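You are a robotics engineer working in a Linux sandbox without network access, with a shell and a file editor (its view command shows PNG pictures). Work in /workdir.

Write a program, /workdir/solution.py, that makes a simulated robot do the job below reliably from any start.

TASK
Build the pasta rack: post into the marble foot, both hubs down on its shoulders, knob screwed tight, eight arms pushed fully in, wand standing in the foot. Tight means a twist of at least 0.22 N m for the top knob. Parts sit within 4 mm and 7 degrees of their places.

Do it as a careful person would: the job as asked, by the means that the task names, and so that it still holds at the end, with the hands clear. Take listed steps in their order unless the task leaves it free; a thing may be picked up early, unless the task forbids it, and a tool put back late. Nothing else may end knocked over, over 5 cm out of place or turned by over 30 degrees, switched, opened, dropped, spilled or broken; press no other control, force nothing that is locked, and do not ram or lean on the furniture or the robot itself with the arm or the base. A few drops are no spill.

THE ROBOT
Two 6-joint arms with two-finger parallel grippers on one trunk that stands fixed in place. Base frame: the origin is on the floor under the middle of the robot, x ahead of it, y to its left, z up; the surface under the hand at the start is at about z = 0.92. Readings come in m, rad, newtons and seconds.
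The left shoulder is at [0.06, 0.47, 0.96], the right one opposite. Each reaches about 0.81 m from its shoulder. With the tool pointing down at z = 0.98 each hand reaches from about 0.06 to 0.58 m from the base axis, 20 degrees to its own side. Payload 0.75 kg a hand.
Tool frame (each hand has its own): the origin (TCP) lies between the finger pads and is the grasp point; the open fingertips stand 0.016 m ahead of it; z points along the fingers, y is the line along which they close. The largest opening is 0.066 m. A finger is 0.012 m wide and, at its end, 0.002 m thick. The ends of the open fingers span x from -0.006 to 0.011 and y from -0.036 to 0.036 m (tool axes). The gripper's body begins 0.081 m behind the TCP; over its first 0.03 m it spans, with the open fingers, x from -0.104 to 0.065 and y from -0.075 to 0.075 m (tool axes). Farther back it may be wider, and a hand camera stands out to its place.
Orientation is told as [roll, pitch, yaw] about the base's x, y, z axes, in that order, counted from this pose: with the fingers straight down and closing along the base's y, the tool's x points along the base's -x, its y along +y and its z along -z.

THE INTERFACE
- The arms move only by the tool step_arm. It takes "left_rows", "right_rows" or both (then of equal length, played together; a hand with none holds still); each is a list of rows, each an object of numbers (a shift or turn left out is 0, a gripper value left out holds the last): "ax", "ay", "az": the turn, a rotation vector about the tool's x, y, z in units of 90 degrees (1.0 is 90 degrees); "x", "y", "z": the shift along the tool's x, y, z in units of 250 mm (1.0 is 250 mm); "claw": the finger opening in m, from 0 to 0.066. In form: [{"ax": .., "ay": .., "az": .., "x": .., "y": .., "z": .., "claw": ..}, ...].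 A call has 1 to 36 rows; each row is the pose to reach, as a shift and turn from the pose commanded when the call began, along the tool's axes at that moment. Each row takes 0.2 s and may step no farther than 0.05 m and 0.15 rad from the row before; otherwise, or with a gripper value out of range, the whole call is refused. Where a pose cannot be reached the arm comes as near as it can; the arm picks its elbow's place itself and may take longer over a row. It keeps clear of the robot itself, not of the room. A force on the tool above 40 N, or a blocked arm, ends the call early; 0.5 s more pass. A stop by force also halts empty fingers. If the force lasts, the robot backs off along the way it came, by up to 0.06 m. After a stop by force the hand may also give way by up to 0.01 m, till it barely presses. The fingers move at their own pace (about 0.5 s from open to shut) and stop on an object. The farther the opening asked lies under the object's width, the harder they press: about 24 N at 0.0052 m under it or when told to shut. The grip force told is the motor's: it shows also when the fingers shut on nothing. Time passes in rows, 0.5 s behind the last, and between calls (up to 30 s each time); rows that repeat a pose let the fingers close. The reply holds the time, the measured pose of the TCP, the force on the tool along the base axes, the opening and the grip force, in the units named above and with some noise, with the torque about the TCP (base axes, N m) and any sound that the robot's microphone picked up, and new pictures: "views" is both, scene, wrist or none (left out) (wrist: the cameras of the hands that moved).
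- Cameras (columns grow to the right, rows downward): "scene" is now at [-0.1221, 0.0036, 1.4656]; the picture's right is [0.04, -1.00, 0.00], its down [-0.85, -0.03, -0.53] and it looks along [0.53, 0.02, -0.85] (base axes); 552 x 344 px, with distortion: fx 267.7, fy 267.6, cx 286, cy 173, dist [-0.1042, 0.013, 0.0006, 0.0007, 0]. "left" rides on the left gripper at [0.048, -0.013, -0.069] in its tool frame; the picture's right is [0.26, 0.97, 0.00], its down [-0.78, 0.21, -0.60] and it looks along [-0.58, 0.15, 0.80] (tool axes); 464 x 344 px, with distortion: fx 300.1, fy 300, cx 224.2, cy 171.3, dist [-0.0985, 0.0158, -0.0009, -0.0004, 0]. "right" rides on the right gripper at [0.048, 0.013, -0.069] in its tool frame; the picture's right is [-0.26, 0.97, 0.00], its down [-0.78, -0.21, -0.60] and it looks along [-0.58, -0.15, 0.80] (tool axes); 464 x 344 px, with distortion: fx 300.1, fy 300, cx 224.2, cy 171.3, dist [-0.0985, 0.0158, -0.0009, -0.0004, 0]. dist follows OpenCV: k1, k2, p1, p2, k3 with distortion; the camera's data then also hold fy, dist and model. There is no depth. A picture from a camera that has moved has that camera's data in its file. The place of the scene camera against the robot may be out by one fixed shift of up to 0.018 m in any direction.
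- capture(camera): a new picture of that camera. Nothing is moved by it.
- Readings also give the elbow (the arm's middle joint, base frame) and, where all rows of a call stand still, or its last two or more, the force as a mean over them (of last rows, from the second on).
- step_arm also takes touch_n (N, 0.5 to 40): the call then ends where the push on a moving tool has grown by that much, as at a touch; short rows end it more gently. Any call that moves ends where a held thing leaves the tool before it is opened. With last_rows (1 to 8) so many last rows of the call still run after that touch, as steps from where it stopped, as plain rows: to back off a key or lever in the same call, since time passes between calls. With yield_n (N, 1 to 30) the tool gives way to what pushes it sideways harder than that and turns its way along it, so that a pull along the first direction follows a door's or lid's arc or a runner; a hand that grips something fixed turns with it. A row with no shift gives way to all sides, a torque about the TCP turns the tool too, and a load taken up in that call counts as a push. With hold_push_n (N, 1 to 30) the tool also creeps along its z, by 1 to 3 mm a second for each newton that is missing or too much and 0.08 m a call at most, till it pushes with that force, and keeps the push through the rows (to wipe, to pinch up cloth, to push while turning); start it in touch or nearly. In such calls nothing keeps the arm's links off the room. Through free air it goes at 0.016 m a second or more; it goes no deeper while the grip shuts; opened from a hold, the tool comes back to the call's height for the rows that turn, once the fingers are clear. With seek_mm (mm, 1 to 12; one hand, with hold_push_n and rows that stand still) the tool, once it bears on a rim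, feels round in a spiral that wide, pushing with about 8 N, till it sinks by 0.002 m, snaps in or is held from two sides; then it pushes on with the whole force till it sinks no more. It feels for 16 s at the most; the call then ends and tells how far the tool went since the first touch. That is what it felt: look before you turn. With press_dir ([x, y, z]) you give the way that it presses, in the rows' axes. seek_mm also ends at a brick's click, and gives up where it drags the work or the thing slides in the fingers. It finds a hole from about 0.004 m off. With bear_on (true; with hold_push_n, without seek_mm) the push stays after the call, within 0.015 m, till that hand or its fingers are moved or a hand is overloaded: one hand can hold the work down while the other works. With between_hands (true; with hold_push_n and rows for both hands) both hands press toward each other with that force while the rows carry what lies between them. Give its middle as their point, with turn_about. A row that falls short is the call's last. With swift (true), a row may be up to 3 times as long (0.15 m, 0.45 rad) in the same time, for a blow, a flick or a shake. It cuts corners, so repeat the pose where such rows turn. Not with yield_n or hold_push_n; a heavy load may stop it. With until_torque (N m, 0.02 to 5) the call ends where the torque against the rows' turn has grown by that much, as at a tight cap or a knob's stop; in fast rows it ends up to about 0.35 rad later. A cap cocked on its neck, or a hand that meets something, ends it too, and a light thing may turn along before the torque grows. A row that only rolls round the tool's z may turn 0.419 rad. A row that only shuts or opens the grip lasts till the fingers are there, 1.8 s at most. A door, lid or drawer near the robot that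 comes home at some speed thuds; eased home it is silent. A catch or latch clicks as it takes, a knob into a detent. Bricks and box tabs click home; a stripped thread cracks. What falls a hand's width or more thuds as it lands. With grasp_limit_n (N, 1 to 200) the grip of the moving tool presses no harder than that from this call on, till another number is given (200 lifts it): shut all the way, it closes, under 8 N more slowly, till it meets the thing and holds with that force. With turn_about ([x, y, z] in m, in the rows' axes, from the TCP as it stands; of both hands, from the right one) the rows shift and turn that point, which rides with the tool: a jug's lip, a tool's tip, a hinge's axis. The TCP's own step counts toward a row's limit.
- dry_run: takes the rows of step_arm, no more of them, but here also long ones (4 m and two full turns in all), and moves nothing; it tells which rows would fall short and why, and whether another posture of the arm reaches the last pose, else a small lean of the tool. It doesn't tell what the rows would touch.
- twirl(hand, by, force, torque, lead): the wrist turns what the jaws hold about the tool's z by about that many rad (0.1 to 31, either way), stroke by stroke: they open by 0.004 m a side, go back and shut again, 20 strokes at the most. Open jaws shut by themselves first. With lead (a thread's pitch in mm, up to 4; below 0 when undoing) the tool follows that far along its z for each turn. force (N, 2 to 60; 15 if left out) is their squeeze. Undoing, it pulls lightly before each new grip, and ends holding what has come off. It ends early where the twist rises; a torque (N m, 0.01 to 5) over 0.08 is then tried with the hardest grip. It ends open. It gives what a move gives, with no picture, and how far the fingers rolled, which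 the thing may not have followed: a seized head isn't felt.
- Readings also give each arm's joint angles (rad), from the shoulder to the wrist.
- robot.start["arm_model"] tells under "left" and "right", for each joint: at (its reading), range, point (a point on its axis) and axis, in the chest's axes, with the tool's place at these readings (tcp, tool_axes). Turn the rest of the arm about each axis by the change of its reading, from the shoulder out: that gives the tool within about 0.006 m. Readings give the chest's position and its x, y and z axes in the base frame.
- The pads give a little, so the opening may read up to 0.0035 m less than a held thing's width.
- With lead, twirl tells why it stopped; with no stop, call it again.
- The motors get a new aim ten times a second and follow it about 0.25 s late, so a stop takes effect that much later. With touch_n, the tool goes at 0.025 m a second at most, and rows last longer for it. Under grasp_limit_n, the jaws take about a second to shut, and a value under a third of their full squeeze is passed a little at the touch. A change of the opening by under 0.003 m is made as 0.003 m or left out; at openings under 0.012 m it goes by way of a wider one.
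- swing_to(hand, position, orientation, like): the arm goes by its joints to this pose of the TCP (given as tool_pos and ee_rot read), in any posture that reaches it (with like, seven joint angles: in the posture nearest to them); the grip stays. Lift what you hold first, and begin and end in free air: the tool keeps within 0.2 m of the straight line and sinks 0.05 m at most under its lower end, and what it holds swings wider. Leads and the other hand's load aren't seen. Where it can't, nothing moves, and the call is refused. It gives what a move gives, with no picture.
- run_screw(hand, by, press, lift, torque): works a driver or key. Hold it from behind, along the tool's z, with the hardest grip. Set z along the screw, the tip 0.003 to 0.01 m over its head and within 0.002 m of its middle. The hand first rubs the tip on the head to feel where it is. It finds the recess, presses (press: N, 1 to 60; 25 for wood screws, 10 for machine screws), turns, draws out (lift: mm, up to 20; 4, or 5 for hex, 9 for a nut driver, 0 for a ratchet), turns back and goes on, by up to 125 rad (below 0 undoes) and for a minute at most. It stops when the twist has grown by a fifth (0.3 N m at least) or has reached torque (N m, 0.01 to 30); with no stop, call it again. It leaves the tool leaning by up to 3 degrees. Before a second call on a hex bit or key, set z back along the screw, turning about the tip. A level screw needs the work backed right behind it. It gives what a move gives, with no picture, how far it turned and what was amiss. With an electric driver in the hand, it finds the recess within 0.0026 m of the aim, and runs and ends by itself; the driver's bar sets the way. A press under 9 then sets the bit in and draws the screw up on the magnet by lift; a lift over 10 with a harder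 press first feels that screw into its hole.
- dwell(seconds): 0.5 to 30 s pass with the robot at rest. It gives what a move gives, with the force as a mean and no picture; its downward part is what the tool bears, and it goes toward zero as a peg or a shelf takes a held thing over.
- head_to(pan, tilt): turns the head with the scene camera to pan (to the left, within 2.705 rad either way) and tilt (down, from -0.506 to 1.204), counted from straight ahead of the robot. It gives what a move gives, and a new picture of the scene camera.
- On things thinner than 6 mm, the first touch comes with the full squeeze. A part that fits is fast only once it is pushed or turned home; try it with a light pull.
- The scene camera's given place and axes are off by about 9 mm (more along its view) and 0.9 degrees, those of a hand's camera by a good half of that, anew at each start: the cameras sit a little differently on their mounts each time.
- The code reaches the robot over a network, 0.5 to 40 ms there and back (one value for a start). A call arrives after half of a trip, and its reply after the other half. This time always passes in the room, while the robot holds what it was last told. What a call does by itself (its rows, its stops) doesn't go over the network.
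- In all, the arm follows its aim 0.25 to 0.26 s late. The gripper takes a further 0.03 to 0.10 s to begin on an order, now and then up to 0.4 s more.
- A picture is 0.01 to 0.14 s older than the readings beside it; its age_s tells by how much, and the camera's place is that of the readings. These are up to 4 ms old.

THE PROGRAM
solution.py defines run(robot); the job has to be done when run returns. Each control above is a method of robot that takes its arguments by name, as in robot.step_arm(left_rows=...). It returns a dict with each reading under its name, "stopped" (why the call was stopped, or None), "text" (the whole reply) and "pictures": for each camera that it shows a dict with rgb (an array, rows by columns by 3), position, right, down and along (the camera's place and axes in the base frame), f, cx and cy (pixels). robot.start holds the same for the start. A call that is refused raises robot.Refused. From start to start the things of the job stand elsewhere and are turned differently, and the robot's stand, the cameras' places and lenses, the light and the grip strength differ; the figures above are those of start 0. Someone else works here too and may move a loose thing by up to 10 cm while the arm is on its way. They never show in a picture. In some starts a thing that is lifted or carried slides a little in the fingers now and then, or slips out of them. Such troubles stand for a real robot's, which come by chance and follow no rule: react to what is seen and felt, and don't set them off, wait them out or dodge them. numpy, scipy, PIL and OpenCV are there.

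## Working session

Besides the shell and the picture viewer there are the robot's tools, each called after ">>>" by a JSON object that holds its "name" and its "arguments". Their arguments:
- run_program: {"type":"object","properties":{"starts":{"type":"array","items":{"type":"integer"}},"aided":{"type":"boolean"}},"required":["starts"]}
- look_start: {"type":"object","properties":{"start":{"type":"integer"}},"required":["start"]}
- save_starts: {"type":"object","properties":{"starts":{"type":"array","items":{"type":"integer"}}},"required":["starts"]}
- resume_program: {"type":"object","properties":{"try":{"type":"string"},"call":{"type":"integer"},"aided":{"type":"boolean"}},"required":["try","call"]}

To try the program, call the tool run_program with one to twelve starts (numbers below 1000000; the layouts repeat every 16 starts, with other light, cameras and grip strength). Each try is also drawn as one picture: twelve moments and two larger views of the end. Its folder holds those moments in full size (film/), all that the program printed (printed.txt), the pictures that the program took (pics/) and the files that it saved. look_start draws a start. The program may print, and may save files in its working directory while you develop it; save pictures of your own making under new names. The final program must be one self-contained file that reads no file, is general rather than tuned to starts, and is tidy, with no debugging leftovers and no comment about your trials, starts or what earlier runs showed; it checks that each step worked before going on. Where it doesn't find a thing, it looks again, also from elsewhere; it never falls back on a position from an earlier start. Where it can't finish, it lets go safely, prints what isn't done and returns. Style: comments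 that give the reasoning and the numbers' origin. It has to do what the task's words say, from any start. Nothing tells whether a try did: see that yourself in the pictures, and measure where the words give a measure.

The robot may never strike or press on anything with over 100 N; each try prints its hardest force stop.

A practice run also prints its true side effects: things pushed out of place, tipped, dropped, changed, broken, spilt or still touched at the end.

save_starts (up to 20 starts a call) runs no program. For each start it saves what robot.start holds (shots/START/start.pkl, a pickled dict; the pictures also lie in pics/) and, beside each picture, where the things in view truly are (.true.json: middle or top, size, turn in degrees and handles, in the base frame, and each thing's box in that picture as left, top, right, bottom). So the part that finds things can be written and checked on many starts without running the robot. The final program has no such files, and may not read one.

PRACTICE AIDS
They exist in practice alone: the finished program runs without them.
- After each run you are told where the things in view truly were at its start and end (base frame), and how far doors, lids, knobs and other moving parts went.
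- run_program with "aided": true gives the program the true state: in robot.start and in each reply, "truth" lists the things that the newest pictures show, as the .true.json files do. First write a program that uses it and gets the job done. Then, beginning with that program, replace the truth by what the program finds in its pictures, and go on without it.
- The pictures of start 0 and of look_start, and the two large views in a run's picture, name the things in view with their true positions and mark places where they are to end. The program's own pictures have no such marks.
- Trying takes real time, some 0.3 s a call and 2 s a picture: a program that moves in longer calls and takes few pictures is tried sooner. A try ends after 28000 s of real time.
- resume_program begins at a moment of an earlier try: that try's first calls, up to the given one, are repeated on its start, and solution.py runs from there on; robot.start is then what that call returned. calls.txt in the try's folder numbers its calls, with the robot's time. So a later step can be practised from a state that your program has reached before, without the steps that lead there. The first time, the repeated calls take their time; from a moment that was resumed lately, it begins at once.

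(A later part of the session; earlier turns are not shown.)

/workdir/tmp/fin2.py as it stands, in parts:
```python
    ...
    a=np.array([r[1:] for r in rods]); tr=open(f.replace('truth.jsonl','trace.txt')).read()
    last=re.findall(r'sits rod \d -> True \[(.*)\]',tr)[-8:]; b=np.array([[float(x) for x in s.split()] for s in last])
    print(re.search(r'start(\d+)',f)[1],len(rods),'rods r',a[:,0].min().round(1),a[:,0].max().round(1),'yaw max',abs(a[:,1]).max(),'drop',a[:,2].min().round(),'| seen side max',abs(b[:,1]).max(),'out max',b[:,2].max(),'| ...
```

```bash
cd /workdir && sed -n 150,260p tmp/dev.py; cat tmp/full.py; for s in 74 75 76 77 78 79 80 81 82 83 84 85; do echo "== $s"; awk '/ inspect/{f=1} f' runs/029_start$s/trace.txt | grep -E "sits|straighten|close_in|!!|push_again" | sed -E 's/ +/ /g' | awk '{$2="";$3="";print}' | tr '\n' ';' | sed -E 's/ +/ /g; s/sits rod //g; s/-> True //g' | cut -c1-1500; echo; done
```

```text
        if fallen: cv2.imwrite(f'look_{R.n:04d}.jpg',draw(e,v,e.things,1.5),[1,80])
        return r
    globals()['find']=find_
    ofh=find_in_hand
    def fih(e,v,p):
        l0=p.local(); r=ofh(e,v,p); log(R,f'find_in_hand {p.name} -> {r} {mmdeg(twist_between(inverse(l0),inverse(p.local())))}'); return r
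    globals()['find_in_hand']=fih
    trace(R,Eyes,'look',lambda *a: LASTFIT.pop() if LASTFIT else '',False)
    for n in('stage','enter','push_home'): trace(R,Fitting,n,err)
    for n in('creep','line_up','height_in_picture'): trace(R,Fitting,n,err,False)
    trace(R,Screwing,'stroke',lambda s,*a: f'n{len(s.angles)} {s.arm.name}',False)
    om,ol=Eyes.match,Eyes.look; fits=[]
    def match(s,view,thing,knocks=0,guessed=None):
        r=om(s,view,thing,knocks,guessed)
        if r[0]: fits.append((thing,f'{thing.name}{"*"+str(knocks) if knocks else ""}:{r[0].quality:.2f}/{r[0].count}/{r[0].surprise:.0f}'))
        return r
    def look(s,eye,wanted=(),*a,**k):
        fits.clear(); r=ol(s,eye,wanted,*a,**k); log(R,'     '+' '.join(x for t,x in fits if t in wanted or t.name=='fingers')+''.join(vs_truth(R,t) for t in wanted)); return r
    Eyes.match,Eyes.look=match,look
    oe=Eyes.learn; olo=Thing.loosen; ome=Eyes.measure
    def measure(s,view,thing,knocks=0,guessed=None):
        ks=[]; Thing.loosen=lambda t,k:(ks.append(k),olo(t,k))
        try: r=ome(s,view,thing,knocks,guessed)
        finally: Thing.loosen=olo
        if ks and ks[0] and not guessed: fits.append((thing if knocks else view.eye.fingers,f'K{ks[0]}({thing.name})'))
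        return r
    Eyes.measure=measure
LASTFIT=[]
def vs_truth(R,part):
    c=[np.array(t['centre']) for t in R.truth if 'centre' in t and t.get('name')==TRUE.get(part.name,'rack arm')]
    if not c or not part.known: return ''
    at=carry(part.pose(),part.middle+(0.0175*UP if part.name=='foot' else 0)); d=min((at-x for x in c),key=norm)
    return f' | {part.name} off {np.round(d/MM).astype(int)}'
def dev_run(robot,state=None,main=None):
    R=Spy(robot); J=Job(R)
    if state: load_state(J,state)
    instrument(R,J)
    class T(ValueError): pass
    ob=J.build
    def prn(*a):
        import traceback; e=sys.exc_info()[1]
        if e is not None and not isinstance(e,Stuck): log(R,'ODD '+traceback.format_exc())
        log(R,'PRINT '+' '.join(map(str,a))); __builtins__['print'](*[str(x)[:110] for x in a]) if isinstance(__builtins__,dict) else __builtins__.print(*[str(x)[:110] for x in a])
    globals()['print']=prn
    try:
        if main: main(R,J)
        else: J.build(); J.finish()
    except Exception as e:
        import traceback; log(R,'CRASH '+traceback.format_exc()); print('CRASH',repr(e)[:150])
    finally:
        print(f'calls {R.n} pictures {R.pics} sim {R.clock:.0f}s cpu {time.process_time():.0f}s wall {time.time()-T0:.0f}s')
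def run(robot):
    dev_run(robot)
== 74
1213 7 [ 3.2 0.7 0.6 -0.9 3.1 0. ];1218 8 [ 3.2 -2.6 1. 2.6 3.1 0. ];1218 straighten rod 8;1226 close_in rod 8 <right w10 g44 s2.7> -> <right w10 g44 s2.7> in rod: at [-5. -3. 58.] along [ 0.4 0.6 -0.7] closing z 0.9 off [ 3.2 -2.7 1. 2.6 3.2 0. ];1235 6 [ 3.2 -1.1 0.6 1.2 3.1 0. ];1241 4 [ 3.4 0.3 1.2 -0.2 3.7 0. ];1245 2 [ 2.9 0. 0.5 0. 3.1 -0. ];1249 1 [ 2.8 -0.3 1.1 -0.1 2.9 0. ];1253 3 [ 3.4 2.3 -0.3 -2.3 3.7 0. ];1253 straighten rod 3;1266 close_in rod 3 <left w10 g46 s2.8> -> <left w10 g46 s2.8> in rod: at [-6. 1. 57.] along [ 0.8 -0.2 -0.5] closing z -0.3 off [ 3.4 2.3 -0.1 -2.3 3.7 0. ];1278 5 [ 2.7 0.5 1. -0.3 2.9 -0. ];1282 7 [ 3.4 1.1 1. -1. 3.4 0. ];1286 8 [ 3. -0.8 1.1 0.7 3.1 -0. ];1293 6 [ 2.9 -1.4 0.9 1.3 3. 0. ];1298 4 [3.5 0.3 1.5 0.1 3.5 0. ];1303 2 [ 2.9 0.5 1.3 -0.3 3.1 0. ];1307 1 [ 2.8 -0.6 0.9 0.5 3.1 -0. ];1312 3 [ 3.2 1.2 0.6 -1.2 3.3 -0. ];1316 5 [ 3.2 0.4 1.3 -0.2 3.2 0. ];

== 75
1249 8 [ 3. 2.8 1. -3. 3.1 -0. ];1249 straighten rod 8;1259 close_in rod 8 <left w10 g51 s2.8> -> <left w10 g51 s2.8> in rod: at [-4. -4. 55.] along [0.5 0.9 0. ] closing z -0.9 off [ 3.1 2.9 1.8 -3. 3.3 -0. ];1269 7 [ 3.4 -3.2 2.1 2.9 3.4 0. ];1269 straighten rod 7;1279 close_in rod 7 <right w10 g44 s2.7> -> <right w10 g44 s2.7> in rod: at [-6. 0. 59.] along [ 0.7 -0.2 -0.7] closing z -0.3 off [ 3.4 -3.2 2.1 2.9 3.4 0. ];1288 5 [ 2.6 -1.3 0.3 1.7 2.6 -0. ];1292 3 [ 3. 0.3 1.4 -0.1 3.1 0. ];1301 1 [ 3. 3. 1.1 -3.1 3. 0. ];1301 straighten rod 1;1318 close_in rod 1 <left w10 g51 s2.9> -> <left w10 g51 s2.9> in rod: at [-6. 5. 55.] along [ 0.5 -0.9 -0. ] closing z 0.9 off [ 3.1 3.3 0.9 -3.4 3. 0. ];1328 2 [ 3. -0.4 0.6 0. 3.3 0. ];1332 4 [ 3.3 -1.3 0.6 1.3 3.4 0. ];1336 6 [ 3.3 -1.2 1. 0.8 3.5 -0. ];1340 8 [ 3.2 1.8 0.9 -1.8 3.2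 0. ];1340 straighten rod 8;1351 close_in rod 8 <left w10 g50 s2.9> -> <left w10 g50 s2.9> in rod: at [-4. -4. 55.] along [0.5 0.9 0. ] closing z 0.9 off [ 3.3 1.7 0.9 -1.6 3.3 0. ];1360 7 [ 3.2 -0.1 1.4 -0.4 3.3 -0. ];1364 5 [ 3. -2.8 0.7 2.9 3.1 0. ];1364 straighten rod 5;1371 close_in rod 5 <right w10 g51 s2.9> -> <right w10 g51 s2.9> in rod: at [-5. -4. 56.] along [0.5 0.9 0. ] closing z -0.9 off [ 3.1 -2.8 0.8 2.9 3.1 0. ];1382 3 [ 2.7 -0.5 1. 0.6 2.8 0. ];1387 1 [ 3. -0.8 -0. 0.8 3.1 0. ];1391 2 [ 3.4 -0.5 1.1 0.2 3.4 -0. ];1397 4 [ 2.7 -1. 1. 1.2 2.7 -0. ];1402 6 [ 3.6 -0.9 1.1 0.7 3.5 0. ];1406 8 [ 3. 1.4 0.5 -1.1 3.1 0. ];1410 7 [ 3.2 0.2 1.6 -0.

== 76
1396 8 [ 2.7 1.7 -0. -1.6 2.8 -0. ];1396 straighten rod 8;1415 close_in rod 8 <left w10 g48 s2.8> -> <left w10 g48 s2.8> in rod: at [-3. -5. 56.] along [ 0.3 0.9 -0.3] closing z 1.0 off [ 2.6 1.7 0. -1.6 2.8 -0. ];1425 7 [ 3.2 -3.2 0.9 3.3 3.6 -0. ];1425 straighten rod 7;1432 close_in rod 7 <right w10 g46 s2.7> -> <right w10 g46 s2.7> in rod: at [-7. -2. 56.] along [ 0.8 0.2 -0.5] closing z 0.3 off [ 3.3 -3.4 0.7 3.4 3.8 -0. ];1441 5 [ 3.4 -1.5 1.2 1.2 3.4 0. ];1450 3 [ 3. -2.2 0.1 3.1 3. 0. ];1450 straighten rod 3;1455 1 [ 3.6 -1.1 1.4 0.9 3.6 0. ];1459 2 [ 3.5 -0.4 2.3 0.5 3.7 0. ];1469 4 [ 3.4 -0.2 1.1 0. 3.4 0. ];1474 6 [ 3.4 -0.6 1. 0.7 3.8 -0. ];1478 8 [ 2.3 1.1 0.8 -1.1 2.5 -0. ];1482 7 [ 3.5 -2.7 0.9 2.6 3.5 -0. ];1482 straighten rod 7;1497 close_in rod 7 <right w10 g50 s2.7> -> <right w10 g50 s2.7> in rod: at [-0. -5. 56.] along [-0.5 0.9 -0. ] closing z 0.9 off [ 3.4 -2.6 0.7 2.6 3.4 -0. ];1509 5 [ 3.7 -0.8 0.6 1. 3.5 -0. ];1515 3 [ 2.6 -2.5 1.1 2.5 2.7 -0. ];1515 straighten rod 3;1519 1 [ 3.5 -0.6 2.4 0.7 3.5 0. ];1527 2 [ 4.3 1.1 2. -1.1 4.2 -0. ];1531 4 [ 3.4 -0.1 0.7 0.1 3.3 0. ];1535 6 [ 3.5 0.2 0.7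 -0.1 3.4 0. ];1539 8 [ 3.1 1.8 0.7 -1.8 3. 0. ];1539 straighten rod 8;1552 close_in rod 8 <right w10 g49 s2.8> -> <right w10 g49 s2.8> in rod: at [-6. 3. 57.] along [ 0.7 -0.7 -0.3] closing z 0.7 off [ 3.1 1.9 0.7 -1.8 3. 0. ];1563 7 [ 2.8 0.8 1.3 -1. 3.2 0. ];1571 5 [ 3. -0.9 1.6 0.8 3.2 -0. ];1576 3 [ 3. -1.8 0.8 2.2 3.1 -0. ];1576 straighten rod 3;1580 1 [ 3.4 -0

== 77
1320 7 [ 1.9 -0. 1.4 0. 2.1 -0. ];1324 8 [ 2.9 0.9 1.3 -1.1 3. -0. ];1328 6 [ 3. -0.4 0.8 0.3 3.1 -0. ];1332 4 [ 3. -3.5 0.8 3.5 3. 0. ];1332 straighten rod 4;1346 close_in rod 4 <right w10 g51 s2.8> -> <right w10 g51 s2.8> in rod: at [-1. -5. 54.] along [-0.5 0.9 -0. ] closing z -0.9 off [ 3. -3.5 0.9 3.2 3.2 0. ];1356 2 [ 3.2 0.5 0.4 -0.2 3.3 -0. ];1360 1 [ 3.6 -1.2 0.6 1. 3.9 0. ];1364 3 [ 3.6 -0.2 1. 0.4 3.6 0. ];1368 5 [ 3.3 -0.6 1.1 0.8 3.2 0. ];1374 7 [1.8 0.1 0.5 0. 2. 0. ];1378 8 [ 3.2 1.6 0.9 -1.5 3.2 -0. ];1378 straighten rod 8;1392 close_in rod 8 <right w10 g44 s2.7> -> <right w10 g44 s2.7> in rod: at [-6. 0. 58.] along [ 0.6 0.4 -0.7] closing z 0.5 off [ 3.1 1.6 0.8 -1.5 3.2 -0. ];1401 6 [ 2.8 -0.9 0.3 0.7 2.9 0. ];1411 4 [ 3.2 -1.2 0.7 1. 3.1 0. ];1416 2 [ 3.4 0.4 1. -0.4 3.3 0. ];1420 1 [ 3.6 -1. 1.1 1.2 3.5 -0. ];1425 3 [ 3. -0. 0.6 0.2 3.1 0. ];1429 5 [ 3.3 -0.8 1.1 1. 3.5 -0. ];1433 7 [ 2.1 -0.2 0.9 -0. 2. 0. ];1437 8 [ 3.1 1.4 1.3 -1.2 3. 0. ];1442 6 [ 3.2 -0.1 1. 0.2 3.2 -0. ];1448 4 [ 3.1 -0.2 1.3 0.4 3.1 0. ];1459 2 [ 3.5 -0.1 1.3 0.1 3.3 -0. ];1464 1 [ 3.5 -1.1 1.4 1.2 3.4 0. ];1468 3 [ 3.4 -0. 0.9 0.3 3.5 0. ];1473 5 [ 3.2 -1. 1. 1.1 3.2 0. ];

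== 78
1149 8 [ 2.9 1.2 1.3 -1. 3.3 -0. ];1153 7 [ 3.3 -0.4 0.8 0.4 3.4 -0. ];1159 5 [ 2.9 0.5 0.5 -0.7 3. -0. ];1164 3 [ 2.5 -0.2 0.7 -0.1 2.7 -0. ];1170 1 [ 3.3 2. 0.9 -1.8 3.5 -0. ];1170 straighten rod 1;1185 close_in rod 1 <left w10 g51 s2.9> -> <left w10 g51 s2.9> in rod: at [-6. 4. 55.] along [ 0.5 -0.9 -0. ] closing z 0.9 off [ 3.4 1.8 0.8 -1.6 3.4 -0. ];1196 2 [ 2.9 -1.3 -1.3 1.1 3.3 0. ];1200 4 [ 2.1 0.8 0.9 -0.9 2.3 -0. ];1205 6 [ 3.3 -2.2 -0.1 2.3 3.2 -0. ];1205 straighten rod 6;1215 close_in rod 6 <left w10 g50 s2.8> -> <left w10 g50 s2.8> in rod: at [ 1. -4. 55.] along [-0.5 0.9 -0. ] closing z 0.9 off [ 3.2 -2.4 0.1 2.5 3.2 0. ];1227 8 [ 2.9 1.2 0.9 -1.2 3. 0. ];1233 7 [ 3.6 -0.1 0.4 -0. 3.6 0. ];1237 5 [ 2.9 0.8 -0.9 -1. 3.1 0. ];1241 3 [ 3.9 1.2 1.6 -1. 3.7 0. ];1249 1 [ 3.4 0.3 0.7 -0.1 3.7 -0. ];1253 2 [ 3.5 -1.1 1.2 0.8 3.7 -0. ];1257 4 [ 2.2 1.2 1.2 -1.4 2.5 -0. ];1262 6 [ 2.6 -0.9 0.6 0.9 2.8 0. ];

== 79
1122 8 [ 3.4 3.3 1. -3.1 3.3 0. ];1122 straighten rod 8;1129 close_in rod 8 <right w10 g46 s2.8> -> <right w10 g46 s2.8> in rod: at [-3. 4. 57.] along [ 0.2 -0.8 -0.5] closing z -1.0 off [ 3.3 3.3 0.8 -3.1 3.3 0. ];1140 7 [ 3.2 2.2 1. -2.2 3.4 0. ];1140 straighten rod 7;1147 close_in rod 7 <right w10 g44 s2.7> -> <right w10 g44 s2.7> in rod: at [-6. -2. 58.] along [ 0.7 0.2 -0.7] closing z 0.2 off [ 3.2 2.2 0.9 -2.2 3.4 0. ];1160 5 [ 3.3 -2.1 0.8 2.2 3.3 0. ];1160 straighten rod 5;1167 close_in rod 5 <right w10 g51 s2.8> -> <right w10 g51 s2.8> in rod: at [-4. -4. 55.] along [0.5 0.9 0. ] closing z -0.9 off [ 3.3 -2.3 1. 2.2 3.3 0. ];1178 3 [ 3.3 -3. 2.4 2.9 3.3 -0. ];1178 straighten rod 3;1188 close_in rod 3 <right w10 g48 s2.3> -> <right w10 g48 s2.3> in rod: at [-0. -4. 57.] along [-0. 1. -0.3] closing z 1.0 off [ 2.8 -3.5 1.5 3.4 2.9 -0. ];1197 1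 [ 3.1 -0.2 0.5 0.1 3.2 0. ];1202 2 [ 3.2 -0.2 1.2 0. 3.4 0. ];1206 4 [ 3.2 1.3 0.8 -1.4 3.3 -0. ];1210 6 [ 2.5 0. 0.6 -0. 2.5 -0. ];1219 8 [ 3.4 1.2 1.6 -0.7 3.3 0. ];1223 7 [ 3.1 1.7 0.7 -1.6 3.3 -0. ];1223 straighten rod 7;1231 close_in rod 7 <right w10 g47 s2.7> -> <right w10 g47 s2.7> in rod: at [-6. 1. 58.] along [ 0.8 -0.2 -0.5] closing z 0.3 off [ 3.2 1.7 1. -1.6 3.4 -0. ];1242 5 [ 3.1 0.4 0.9 -0.4 3.3 -0. ];1246 3 [ 2.8 -0.3 0.9 0.3 3.1 0. ];1252 1 [ 3. 0. 0.8 0.1 3.3 -0. ];1256 2 [ 3.3 -0.2 1.1 0.1 3.7 0. ];1260 4 [ 3.8 1.9 1.2 -1.8 3.7 0. ];1260 straighten rod 4;1267 close_in rod 4 <left w10 g44 s2.7> -> <left w10 g44 s

== 80
1150 7 [ 3.1 0.3 1. -0.1 3.1 0. ];1154 8 [ 2.9 -2.7 -1.7 2.6 3.2 0. ];1154 straighten rod 8;1163 close_in rod 8 <right w10 g44 s2.7> -> <right w10 g44 s2.7> in rod: at [-6. -1. 58.] along [ 0.6 0.4 -0.7] closing z 0.5 off [ 2.9 -2.7 -1.6 2.6 3.2 0. ];1172 6 [ 3. -0.4 0.6 0.3 3.2 -0. ];1177 4 [ 2.4 1.5 0.8 -1.7 2.5 0. ];1177 straighten rod 4;1188 close_in rod 4 <right w10 g50 s2.8> -> <right w10 g50 s2.8> in rod: at [-5. -4. 55.] along [ 0.5 0.9 -0. ] closing z 0.9 off [ 2.4 1.5 0.6 -1.8 2.5 0. ];1200 2 [ 3.1 -2.9 1. 3.1 3.2 0. ];1200 straighten rod 2;1209 close_in rod 2 <left w10 g50 s2.8> -> <left w10 g50 s2.8> in rod: at [-0. 4. 54.] along [-0.5 -0.9 0. ] closing z -0.9 off [ 3.1 -3. 0.9 3.2 3.2 0. ];1220 1 [ 3.3 -0.4 -1.4 0.1 3.4 -0. ];1225 3 [ 3.6 2.8 0.5 -2.7 3.5 0. ];1225 straighten rod 3;1235 close_in rod 3 <left w10 g47 s2.7> -> <left w10 g47 s2.7> in rod: at [-7. -2. 57.] along [ 0.7 0.4 -0.5] closing z -0.5 off [ 3.6 2.9 0.4 -2.7 3.5 0. ];1245 5 [ 2.7 2.7 0.5 -2.6 2.9 -0. ];1245 straighten rod 5;1253 close_in rod 5 <left w10 g51 s3.0> -> <left w10 g51 s3.0> in rod: at [-6. -4. 55.] along [ 0.5 0.9 -0. ] closing z -0.9 off [ 2.3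 2.4 0.7 -2.3 2.6 0. ];1262 7 [3.1 0.1 1.2 0.2 3.3 0. ];1266 8 [ 3.5 -0.3 2.2 0.3 3.5 0. ];1271 6 [ 3.3 -0.7 1.1 0.8 3.4 -0. ];1276 4 [ 3.2 -0.6 0.8 0.6 3. -0. ];1281 2 [ 3.7 -0.9 1.1 0.9 3.6 -0. ];1287 1 [ 3. -0. 0.4 -0.1 3.2 0. ];1291 3 [ 3.5 -0.9 0.7 0.6 3.4 0. ];1295 5 [ 2.3 -1.3 1. 1.4 2.5 0. ];

== 81
1207 7 [ 3.1 0.4 0.4 -0.2 3. 0. ];1211 8 [ 2.9 -0.9 0.3 0.7 3.1 0. ];1215 6 [ 3.5 0.6 0.9 -0.4 3.6 -0. ];1219 4 [ 3.3 0.9 0.6 -0.6 3.2 0. ];1224 2 [ 3.2 -2.8 0.1 2.8 3.2 0. ];1224 straighten rod 2;1234 close_in rod 2 <left w10 g52 s2.4> -> <left w10 g52 s2.4> in rod: at [-5. 5. 53.] along [ 0.3 -0.9 0.3] closing z -1.0 off [ 3.3 -2.8 -0. 2.9 3.2 0. ];1245 1 [ 3.7 2.2 1. -2.3 3.7 0. ];1245 straighten rod 1;1264 close_in rod 1 <left w10 g46 s2.8> -> <left w10 g46 s2.8> in rod: at [-6. 2. 57.] along [ 0.7 -0.4 -0.5] closing z -0.5 off [ 3.6 2.3 0.8 -2.3 3.6 0. ];1275 3 [ 2.8 2.4 1.1 -2.5 3. -0. ];1275 straighten rod 3;1282 close_in rod 3 <left w10 g44 s2.7> -> <left w10 g44 s2.7> in rod: at [-6. -1. 58.] along [ 0.7 0.2 -0.7] closing z 0.3 off [ 2.9 2.5 1. -2.6 3.1 -0. ];1293 5 [ 3.2 0.5 0.8 -0.1 3.4 0. ];1297 7 [ 3.2 -0.3 1.2 0.3 3.1 0. ];1301 8 [ 3.1 -1.4 -0. 1. 3.1 -0. ];1305 6 [ 2.9 0.3 -0.3 -0.2 3.2 -0. ];1309 4 [ 3.1 0.6 0.5 -0.5 3.2 0. ];1313 2 [ 3.5 1.1 1.6 -1.2 3.7 0. ];1317 1 [ 3.6 0.4 0.9 -0.2 3.5 0. ];1321 3 [ 3. 0.3 1.3 -0.3 3.1 -0. ];1326 5 [ 3.5 0.3 0.5 -0.2 3.5 0. ];

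== 82
1197 8 [ 3.5 3.3 0.8 -3.2 3.5 0. ];1197 straighten rod 8;1206 close_in rod 8 <right w10 g49 s2.8> -> <right w10 g49 s2.8> in rod: at [-4. 3. 56.] along [ 0.5 -0.8 -0.3] closing z 0.9 off [ 3.6 3.3 1. -3.2 3.5 0. ];1216 7 [ 2.9 1.5 -0.2 -1.3 3. -0. ];1220 5 [ 3.1 1.3 1. -1.3 3.3 0. ];1224 3 [ 2.8 -1.6 1.9 1.9 3. 0. ];1224 straighten rod 3;1237 close_in rod 3 <right w10 g54 s2.1> -> <right w10 g54 s2.1> in rod: at [ 1. -3. 52.] along [-0.6 0.6 0.5] closing z 0.7 off [ 2.8 -1.6 1.9 1.8 3. -0. ];1248 1 [ 3.5 1.8 1.3 -1.7 3.4 0. ];1248 straighten rod 1;1262 close_in rod 1 <left w10 g51 s2.9> -> <left w10 g51 s2.9> in rod: at [-5. 5. 55.] along [ 0.5 -0.9 0. ] closing z 0.9 off [ 3.4 1.6 1.3 -1.4 3.3 0. ];1275 2 [ 2.7 -2. -1.5 1.9 2.9 -0. ];1275 straighten rod 2;1287 close_in rod 2 <left w10 g50 s2.8> -> <left w10 g50 s2.8> in rod: at [-0. 4. 54.] along [-0.5 -0.9 -0. ] closing z -0.9 off [ 2.9 -2. -1.2 2.1 3.4 0. ];1298 4 [ 2.6 1.2 1.4 -0.9 2.6 -0. ];1308 6 [ 2.6 -0.7 0.7 0.5 2.3 0. ];1313 8 [ 3.3 -0.5 0.9 0.7 3.5 0. ];1317 7 [ 3.2 1.7 1.1 -1.5 3.1 -0. ];1317 straighten rod 7;1328 close_in rod 7 <right w10 g44 s2.7> -> <right w10 g44 s2.7> in rod: at [-6. -1. 58.] along [ 0.7 0.2 -0.7] closing z 0.3 off [ 3.2 1.8 1.1 -1.5 3.1 -0. ];1339 5 [ 3.1 1.8 0.4 -1.9 3.3 0. ];1339 straighten rod 5;1347 close_in rod 5 <right w10 g49 s2.9> -> <right w10 g49 s2.9> in rod: at [-5. -4. 56.] along [ 0.5 0.8 -0.3] closing z -0.9 off [ 3.1 1.9 0.4 -2. 3.2 0. ];1358 3 [ 4. -1.4 2. 1.2 4.1 0. ];1362 

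== 83
1268 7 [ 3.1 1. 0.9 -0.8 3.4 -0. ];1272 8 [ 3.4 2.8 1.7 -3. 3.5 0. ];1272 straighten rod 8;1279 close_in rod 8 <right w10 g47 s2.8> -> <right w10 g47 s2.8> in rod: at [-6. -3. 57.] along [ 0.4 0.8 -0.5] closing z -0.9 off [ 3.5 2.9 1.7 -3.1 3.6 0. ];1288 6 [ 3. -2. 0.7 2. 3. 0. ];1288 straighten rod 6;1297 close_in rod 6 <right w10 g50 s2.9> -> <right w10 g50 s2.9> in rod: at [-1. -4. 54.] along [-0.5 0.9 -0. ] closing z 0.9 off [ 3.1 -1.9 0.5 1.9 3.1 -0. ];1308 4 [ 3.2 -0. 1.1 -0. 3.2 0. ];1314 2 [ 3. -0.8 1. 0.9 2.8 0. ];1318 1 [ 2.9 -1.1 0.3 1.1 3.1 -0. ];1322 3 [ 3.8 0.8 0.8 -0.7 4. -0. ];1326 5 [ 3.1 1.2 1. -0.9 3.3 0. ];1330 7 [ 3.4 0.8 0.8 -0.9 3.3 0. ];1334 8 [ 3.8 -0.4 0.6 0.3 3.9 0. ];1338 6 [ 2.8 -0.3 0.9 -0. 2.9 0. ];1342 4 [ 3.3 -0.2 1.1 0. 3.4 -0. ];1347 2 [ 2.9 -0.5 0.6 0.3 3.1 -0. ];1351 1 [ 3.2 -1.4 0.7 1. 3.3 -0. ];1355 3 [ 3.8 0.8 1. -0.7 3.9 0. ];1359 5 [ 3.1 1.1 0.6 -1. 3.3 0. ];

== 84
1155 7 [ 3.1 -2.7 1.2 2.7 3.4 0. ];1155 straighten rod 7;1165 close_in rod 7 <left w10 g51 s2.8> -> <left w10 g51 s2.8> in rod: at [ 1. -4. 55.] along [-0.5 0.9 -0. ] closing z -0.9 off [ 3.3 -2.7 1.1 2.7 3.3 -0. ];1176 8 [ 3.7 1.3 0.8 -1.2 3.6 0. ];1180 6 [ 3.2 0.5 0.5 -0.3 3.5 -0. ];1184 4 [ 3.3 0.2 0.8 -0.3 3.3 -0. ];1190 2 [ 3.2 0.2 1. -0.2 3.2 -0. ];1195 1 [ 2.9 -0. 0.7 -0.2 3.1 0. ];1199 3 [ 3.4 1.1 1. -0.6 3.6 -0. ];1203 5 [ 2.9 -1.5 0.8 1.5 3. 0. ];1208 7 [ 3. 0. 0.8 -0. 3.2 0. ];1213 8 [ 3.7 1.5 1.1 -1.2 3.7 0. ];1218 6 [ 3.4 0.3 0.8 -0.1 3.5 0. ];1222 4 [ 3.3 0.3 2. -0.5 3.5 -0. ];1226 2 [ 3.1 0.2 1. -0.2 3.1 0. ];1230 1 [ 3. 0. 0.8 -0.2 3.1 0. ];1234 3 [ 3.4 0.9 1.4 -0.6 3.6 -0. ];1238 5 [ 3.3 -1.2 0.9 1.2 3.4 -0. ];

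== 85
1344 8 [ 3.4 1.4 0.7 -1.2 3.6 -0. ];1348 7 [ 3.2 0.2 0.8 0.3 3.3 -0. ];1352 5 [ 3.4 3. 0.6 -2.9 3.4 0. ];1352 straighten rod 5;1362 close_in rod 5 <right w10 g52 s2.8> -> <right w10 g52 s2.8> in rod: at [ 1. -5. 54.] along [-0.5 0.8 0.3] closing z 0.9 off [ 3.3 2.8 0.5 -2.7 3.4 0. ];1375 3 [ 3. 1. 1. -1.1 3.2 0. ];1380 1 [ 3.4 0.4 0.9 -0.7 3.4 0. ];1384 2 [ 3.6 -0.8 1. 0.5 3.4 0. ];1388 4 [ 3.3 2.1 0.7 -2. 3.4 0. ];1388 straighten rod 4;1398 close_in rod 4 <left w10 g49 s2.8> -> <left w10 g49 s2.8> in rod: at [-7. -1. 56.] along [ 1. -0. -0.3] closing z -0.0 off [ 3.3 2.1 0.7 -2. 3.4 0. ];1408 6 [ 3.1 2.3 0.8 -2.5 3.3 0. ];1408 straighten rod 6;1438 close_in rod 6 <left w10 g51 s2.9> -> <left w10 g51 s2.9> in rod: at [-6. -4. 54.] along [ 0.7 0.7 -0. ] closing z -0.7 off [ 3.3 2.6 1.2 -2.8 3.5 -0. ];1448 8 [ 3.4 1.8 1. -1.5 3.5 0. ];1448 straighten rod 8;1455 close_in rod 8 <right w10 g46 s2.7> -> <right w10 g46 s2.7> in rod: at [-7. 2. 57.] along [ 0.7 -0.4 -0.5] closing z -0.5 off [ 3.4 1.8 0.9 -1.5 3.5 0. ];1465 7 [3.1 0.1 1. 0.1 3.3 0. ];1470 5 [ 2.8 -0. 0.4 0.3 3.1 0. ];1474 3 [ 3. 0.5 1.1 -0.5 3.2 -0. ];1480 1 [ 3.2 0.5 -2.1 -0.8 3.3 -0. ];1484 2 [ 3.2 -0.7 0.9 0.6 3.2 0. ];1489 4 [ 3.5 -0.2 0.7 -0.1 3.4 0. ];1493 6 [ 3. -1.1 0.6 1.2 2.9 -0. ];1497 8 [ 3. -0.3 0.6 0.7 3.2 -0. ];1501 7 [ 3.4 -0.5 0.9 0.5 3.5 0. ];1505 5 [ 2.9 0. 0.9 0.4 3.2 -0. ];1509 3 [ 3.2 0.7 0.8 -0.9 3.3 -0. ];1514 1 [ 3.4 0.7 0.9 -1. 3.4 0. ];1519 2 [ 3.5 -1. 1.1 0.8 3.4 -0. ];1523 4 [ 3.5 -0.4 0.8
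```

```bash
cd /workdir && cat src/h_parts.py; grep -n -A14 "def rod_shape\|def hub_shape" src/b_shapes.py
```

```text
# ---------------------------------------------------------------------------------------------
# The parts: how each lies, how it can be gripped, which of its poses look alike, where it belongs.
# ---------------------------------------------------------------------------------------------

# Tool poses in the part's frame, what each costs, the part's width there, the opening to come with,
# and by how much the fingers then feel on till something stops them.
Grips = namedtuple('Grips', 'poses costs width opening press', defaults=[0.0])
# A part goes in along its seat's -z, its mouth first. Gates: how far above the seat it meets a hole.
Seat = namedtuple('Seat', 'parent local gates mouth')
FLIP = turn('x', np.pi)


def grips(width, opening, choices):
    """Choices: (a point between the pads in mm, how far that is ahead of the TCP, the fingers'
    direction, the line of closing, the cost). Each is taken with the hand either way round."""
    poses = [pose(np.array(point) * MM - ahead * MM * unit(along), axes_along(along, way * np.cross(closing, along)))
             for point, ahead, along, closing, _ in choices for way in (1, -1)]
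    return Grips(np.array(poses), np.repeat([choice[-1] for choice in choices], 2), width * MM, opening * MM)


def by_the_tips(grips_, press):
    """The same grips with the middle of the fingertips, which is 4.5 mm off the tool's axis, on their points."""
    return grips_._replace(poses=grips_.poses @ pose((-4.5 * MM, 0, 0)), press=press * MM)


def slanted(degrees):
    """A direction in the x-z plane that is this far from straight down."""
    return np.array([np.sin(degrees * DEG), 0, -np.cos(degrees * DEG)])


class Part(Thing):
    def __init__(self, belief, name, shape, stuff, tilts, alike=spins(1), grips_=(), middle=0):
        """Tilts: the angles (degrees) from upright at which it can lie, the usual one first."""
        super().__init__(belief, name, shape)
        self.stuff, self.alike, self.grips, self.middle = stuff, alike, grips_, middle * MM * UP
        lying = [turn('y', tilt * DEG) @ pose(-self.middle) for tilt in tilts]
        self.restings = [shifted(T, (TABLE - shape.corners(T)[..., 2].min()) * UP) for T in lying]
        self.home = False       # whether it was seen to be fully in its seat

    def centre(self):
        return carry(self.pose(), self.middle)

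    def lies_as_usual(self):
        """Whether it is on the bare table, on its usual side."""
        return self.known and self.parent is None and (abs(self.pose() - self.restings[0])[2, 2:] < (0.1, 6 * MM)).all()

    def offset(self):
        """Its pose against its seat, as a twist."""
        return twist_between(self.seat.local, self.local())

    def lay(self, T, knocks, askew=0):
        """Note that it lies at T, where it can only shift and turn level. Askew: by how many mm it
        may be propped up on something."""
        level, size = pose(self.middle, T[:3, :3].T), max(self.shape.halves.max(), 0.02)
        play = spread((1, 1, 0.002), (0.002, 0.002, 0.06 / size))
        propped = spread((0, 0, askew), (0.04 * askew / size, 0.04 * askew / size, 0))
        self.put(None, T, norm(np.c_[play * knocks, propped, spread(0.15, 0.1)]), play, level)
        self.home, self.askew = False, askew > 0

    def lodge(self, seat, height, doubt):
        """Note that it is in a seat, this far short of home. It can rock about the hole's rim."""
        rim = pose(seat.mouth + min(seat.gates[-1], TENON * MM) * UP)
        self.put(seat.parent, seat.local @ pose(height * UP), spread((0.4, 0.4, doubt / MM), 1.5 + 0.25 * doubt / MM),
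                 spread((0.1, 0.1, 0.1), (0.5, 0.5, 0.5)), rim)
        self.seat, self.home = seat, False

    def clasp(self, arm, local):
        """Note that it is held. The pads centre and square it; it can still slide along them and swing between them."""
        self.put(arm, local, spread((0.7, 0.2, 0.7), (0.5, 1.2, 0.5)), spread((1, 0.1, 1), (0.25, 2, 0.25)), inverse(local))
        self.home = False

    def drop(self):
        """Note that it has fallen out of a hand; it is first looked for right below."""
        self.lay(shifted(self.restings[0], self.centre() * [1, 1, 0]), 1)
        self.sought = True


def make_post(belief):
    # It balances 140 mm above the tenon's end.
    choices = [((-2, 0, z), 4, slanted(a), (0, 1, 0), abs(z - 130) / 150) for z in (105, 130, 155) for a in range(45, 136, 15)]
    return Part(belief, 'post', post_shape(), 'pale', [90], spins(4), [grips(26, 44, choices)], 164)


def make_hub(belief, stuff, hole, keep_off):
    """Lying flat, it can only be taken across its sides, with 1 mm to spare for each finger. But the
    post's top is too far away for fingers that point down, so it goes on held by its rim, keep_off
    mm clear of its middle."""
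    sides = [((x, 0, 4), 3, slanted(a), (0, 1, 0), 1 + a / 150) for x in (-14, 0) for a in (0, 15, 30, 45)]
    rims = [(-(keep_off + more) * turn('z', a * DEG)[:3, 0], 16, turn('z', a * DEG)[:3, 0], UP, abs(a) / 300)
            for a, more in ((0, 0), (20, 3), (-20, 3), (45, 6))]
    return Part(belief, stuff + ' hub', hub_shape(hole), stuff, [0, 90], np.concatenate([spins(4), spins(4) @ FLIP]),
                [grips(HUB, 66, sides), grips(HUB_TOP, 42, rims)])


def make_knob(belief):
    """The post's top is mostly only reached with fingers 65 degrees or more from straight down, at which
    the hand would hit the table. So it is first stood on the foot, which takes 45 degrees."""
    choices = [((0, 0, 27), 4, slanted(a), (0, 1, 0), max(45 - a, 0) / 40) for a in (0, 15, 30, 45, 58, 66, 74, 81, 90)]
    choices += [((0, 0, 25), 8, slanted(a), (0, 1, 0), 0.5) for a in (135, 160, 180)]      # if it stands on its head
    return Part(belief, 'knob', knob_shape(), 'dark', [0, 73, 126, 180], spins(24), [grips(32, 50, choices)], 19)


# A stick on the bare table leaves no room for such grips. The fingertips stop 2 mm short of its
# middle and then go on till they bear on the table.
FINGERTIPS = by_the_tips(grips(10, 22, [((0, 0, z), 18, slanted(a), (0, 1, 0), abs(z) / 150 + abs(90 - a) / 100)
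                                        for z in (-50, -25, 0, 25, 45) for a in (50, 70, 90, 110, 130)]), 10)


def make_rod(belief, name):
    choices = [((0, 0, z), 5, slanted(a), (0, 1, 0), 0) for z in (-52, -18, 0, 18, 52) for a in (30, 45, 60, 75, 90)]
    return Part(belief, name, rod_shape(), 'pale', [90], np.concatenate([spins(16), spins(16) @ FLIP]),
                [grips(10, 22, choices), FINGERTIPS])


# For setting a seated rod straight, from any side; the farther out, the less an error turns it.
PINCHES = grips(10, 28, [((0, 0, z), 5, slanted(a), (0, 1, 0), (55 - z) / 80 + abs(90 - a) / 200)
                         for z in (5, 30, 55) for a in range(15, 151, 15)])


def make_wand(belief):
    choices = [((0, 0, z), 5, slanted(a), (0, 1, 0), 0) for z in (-45, -10, 8, 26) for a in range(45, 136, 15)]
    return Part(belief, 'wand', wand_shape(), 'red', [90], spins(16), [grips(10, 22, choices), FINGERTIPS])


class Kit:
    """All the parts. The task's "arms" are called rods here, to tell them from the robot's."""

    def __init__(self, belief):
        self.foot = Part(belief, 'foot', foot_shape(), 'marble', [0])
        self.rest = Part(belief, 'rest', rest_shape(), None, [0])
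        self.post, self.knob, self.wand = make_post(belief), make_knob(belief), make_wand(belief)
        self.pale, self.dark = make_hub(belief, 'pale', 21, 17), make_hub(belief, 'dark', 14.2, 14)
        self.rods = [make_rod(belief, f'rod {k + 1}') for k in range(8)]
        self.parts = [self.foot, self.post, self.rest, self.wand, *self.rods, self.pale, self.dark, self.knob]
        # Nine notches, 33 mm apart; the wand lies in the last, by its shaft.
        self.notches = pose([(0, 33 * (4 - k) * MM, 20.7 * MM) for k in range(9)]) @ turn('y', np.pi / 2)
        for part, notch in zip(self.rods + [self.wand], self.notches):
            part.put(self.rest, notch @ pose(-8 * MM * UP * (part is self.wand)), spread((0.3, 0.4, 1.5), 0.3), spread((0.2, 0.3, 1), 0.2))

        def at(x, y, z):
            return pose(np.array([x, y, z]) * MM)
        under_hub, sunk = -HUB_TOP / 2 * MM * UP, 28
        self.seats = {
            self.post: Seat(self.foot, at(0, 0, FOOT_TOP - TENON), [TENON * MM], np.zeros(3)),
            self.pale: Seat(self.post, at(0, 0, SHOULDERS[0] + HUB_TOP / 2),
                            [(z - SHOULDERS[0]) * MM for z in (STUD_TIP, POST_TOP, SHOULDERS[1])], under_hub),
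            self.dark: Seat(self.post, at(0, 0, SHOULDERS[1] + HUB_TOP / 2) @ turn('z', 45 * DEG),
                            [(z - SHOULDERS[1]) * MM for z in (STUD_TIP, POST_TOP)], under_hub),
            self.knob: Seat(self.post, at(0, 0, SHOULDERS[1] + HUB_TOP + THREAD), [7 * MM], np.zeros(3)),
            self.wand: Seat(self.foot, at(*WAND_HOLE, FOOT_TOP - sunk + WAND / 2), [sunk * MM], -WAND / 2 * MM * UP)}
        self.holes = [Seat(hub, T @ at((HUB + ROD) / 2 - 19.3, 0, 0) @ turn('y', np.pi / 2), [19.3 * MM], -ROD / 2 * MM * UP)
                      for hub in (self.pale, self.dark) for T in spins(4)]

    def perches(self, part):
        """Where a part can be gripped from lower down than on the table: (on what, its poses there)."""
        if part is self.knob and self.foot.known:
            return self.foot, self.foot.pose() @ spins(24) @ pose((0.055, 0, FOOT_TOP * MM))
        if part in self.rods + [self.wand] and self.rest.known:
            return self.rest, self.rest.pose() @ np.concatenate([self.notches, self.notches @ FLIP]) @ pose(-8 * MM * UP * (part is self.wand))
        return None, np.zeros((0, 4, 4))
120:def hub_shape(hole):
121-    """About its middle, for it is the same either way up."""
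122-    shape = Shape(45)
123-    shape.block(HUB, -HUB_TOP / 2, HUB_TOP / 2, 8, 4, (-HUB_TOP / 2, HUB_TOP / 2))
124-    for way in (1, -1):
125-        shape.square(hole, way * HUB_TOP / 2, 4)
126-    for k in range(4):
127-        shape.ring(turn('z', k * np.pi / 2) @ pose((HUB / 2, 0, 0)) @ turn('y', np.pi / 2), 5.7, 10)
128-    return shape
129-
130-
131:def rod_shape():
132-    shape = Shape(11).drum(5.5, -ROD / 2, ROD / 2)
133-    return shape.lathe([(4.05, -ROD / 2), (5.5, 2 - ROD / 2), (5.5, ROD / 2 - 2), (4.05, ROD / 2)], 9, 12)
134-
135-
136-def wand_shape():
137-    """About its middle, the head at +z."""
138-    shape = Shape(10).drum(5, -WAND / 2, 55).drum(7, 55, WAND / 2)
139-    return shape.lathe([(3.3, -WAND / 2), (4.95, -80.5), (4.95, 52.3), (7.0, 56.8), (7.0, 78.6), (4.4, WAND / 2)], 9, 12)
140-
141-
142-def knob_shape():
143-    shape = Shape(30).drum(12, 0, 6).drum(9, 6, 18).drum(17, 18, KNOB_TOP)
144-    return shape.lathe([(11.9, 0), (11.9, 2.7), (9, 8.3), (9.1, 15), (15.8, 21.1), (17, 31.9), (12, 38.4)], 3, 24)
145-
```

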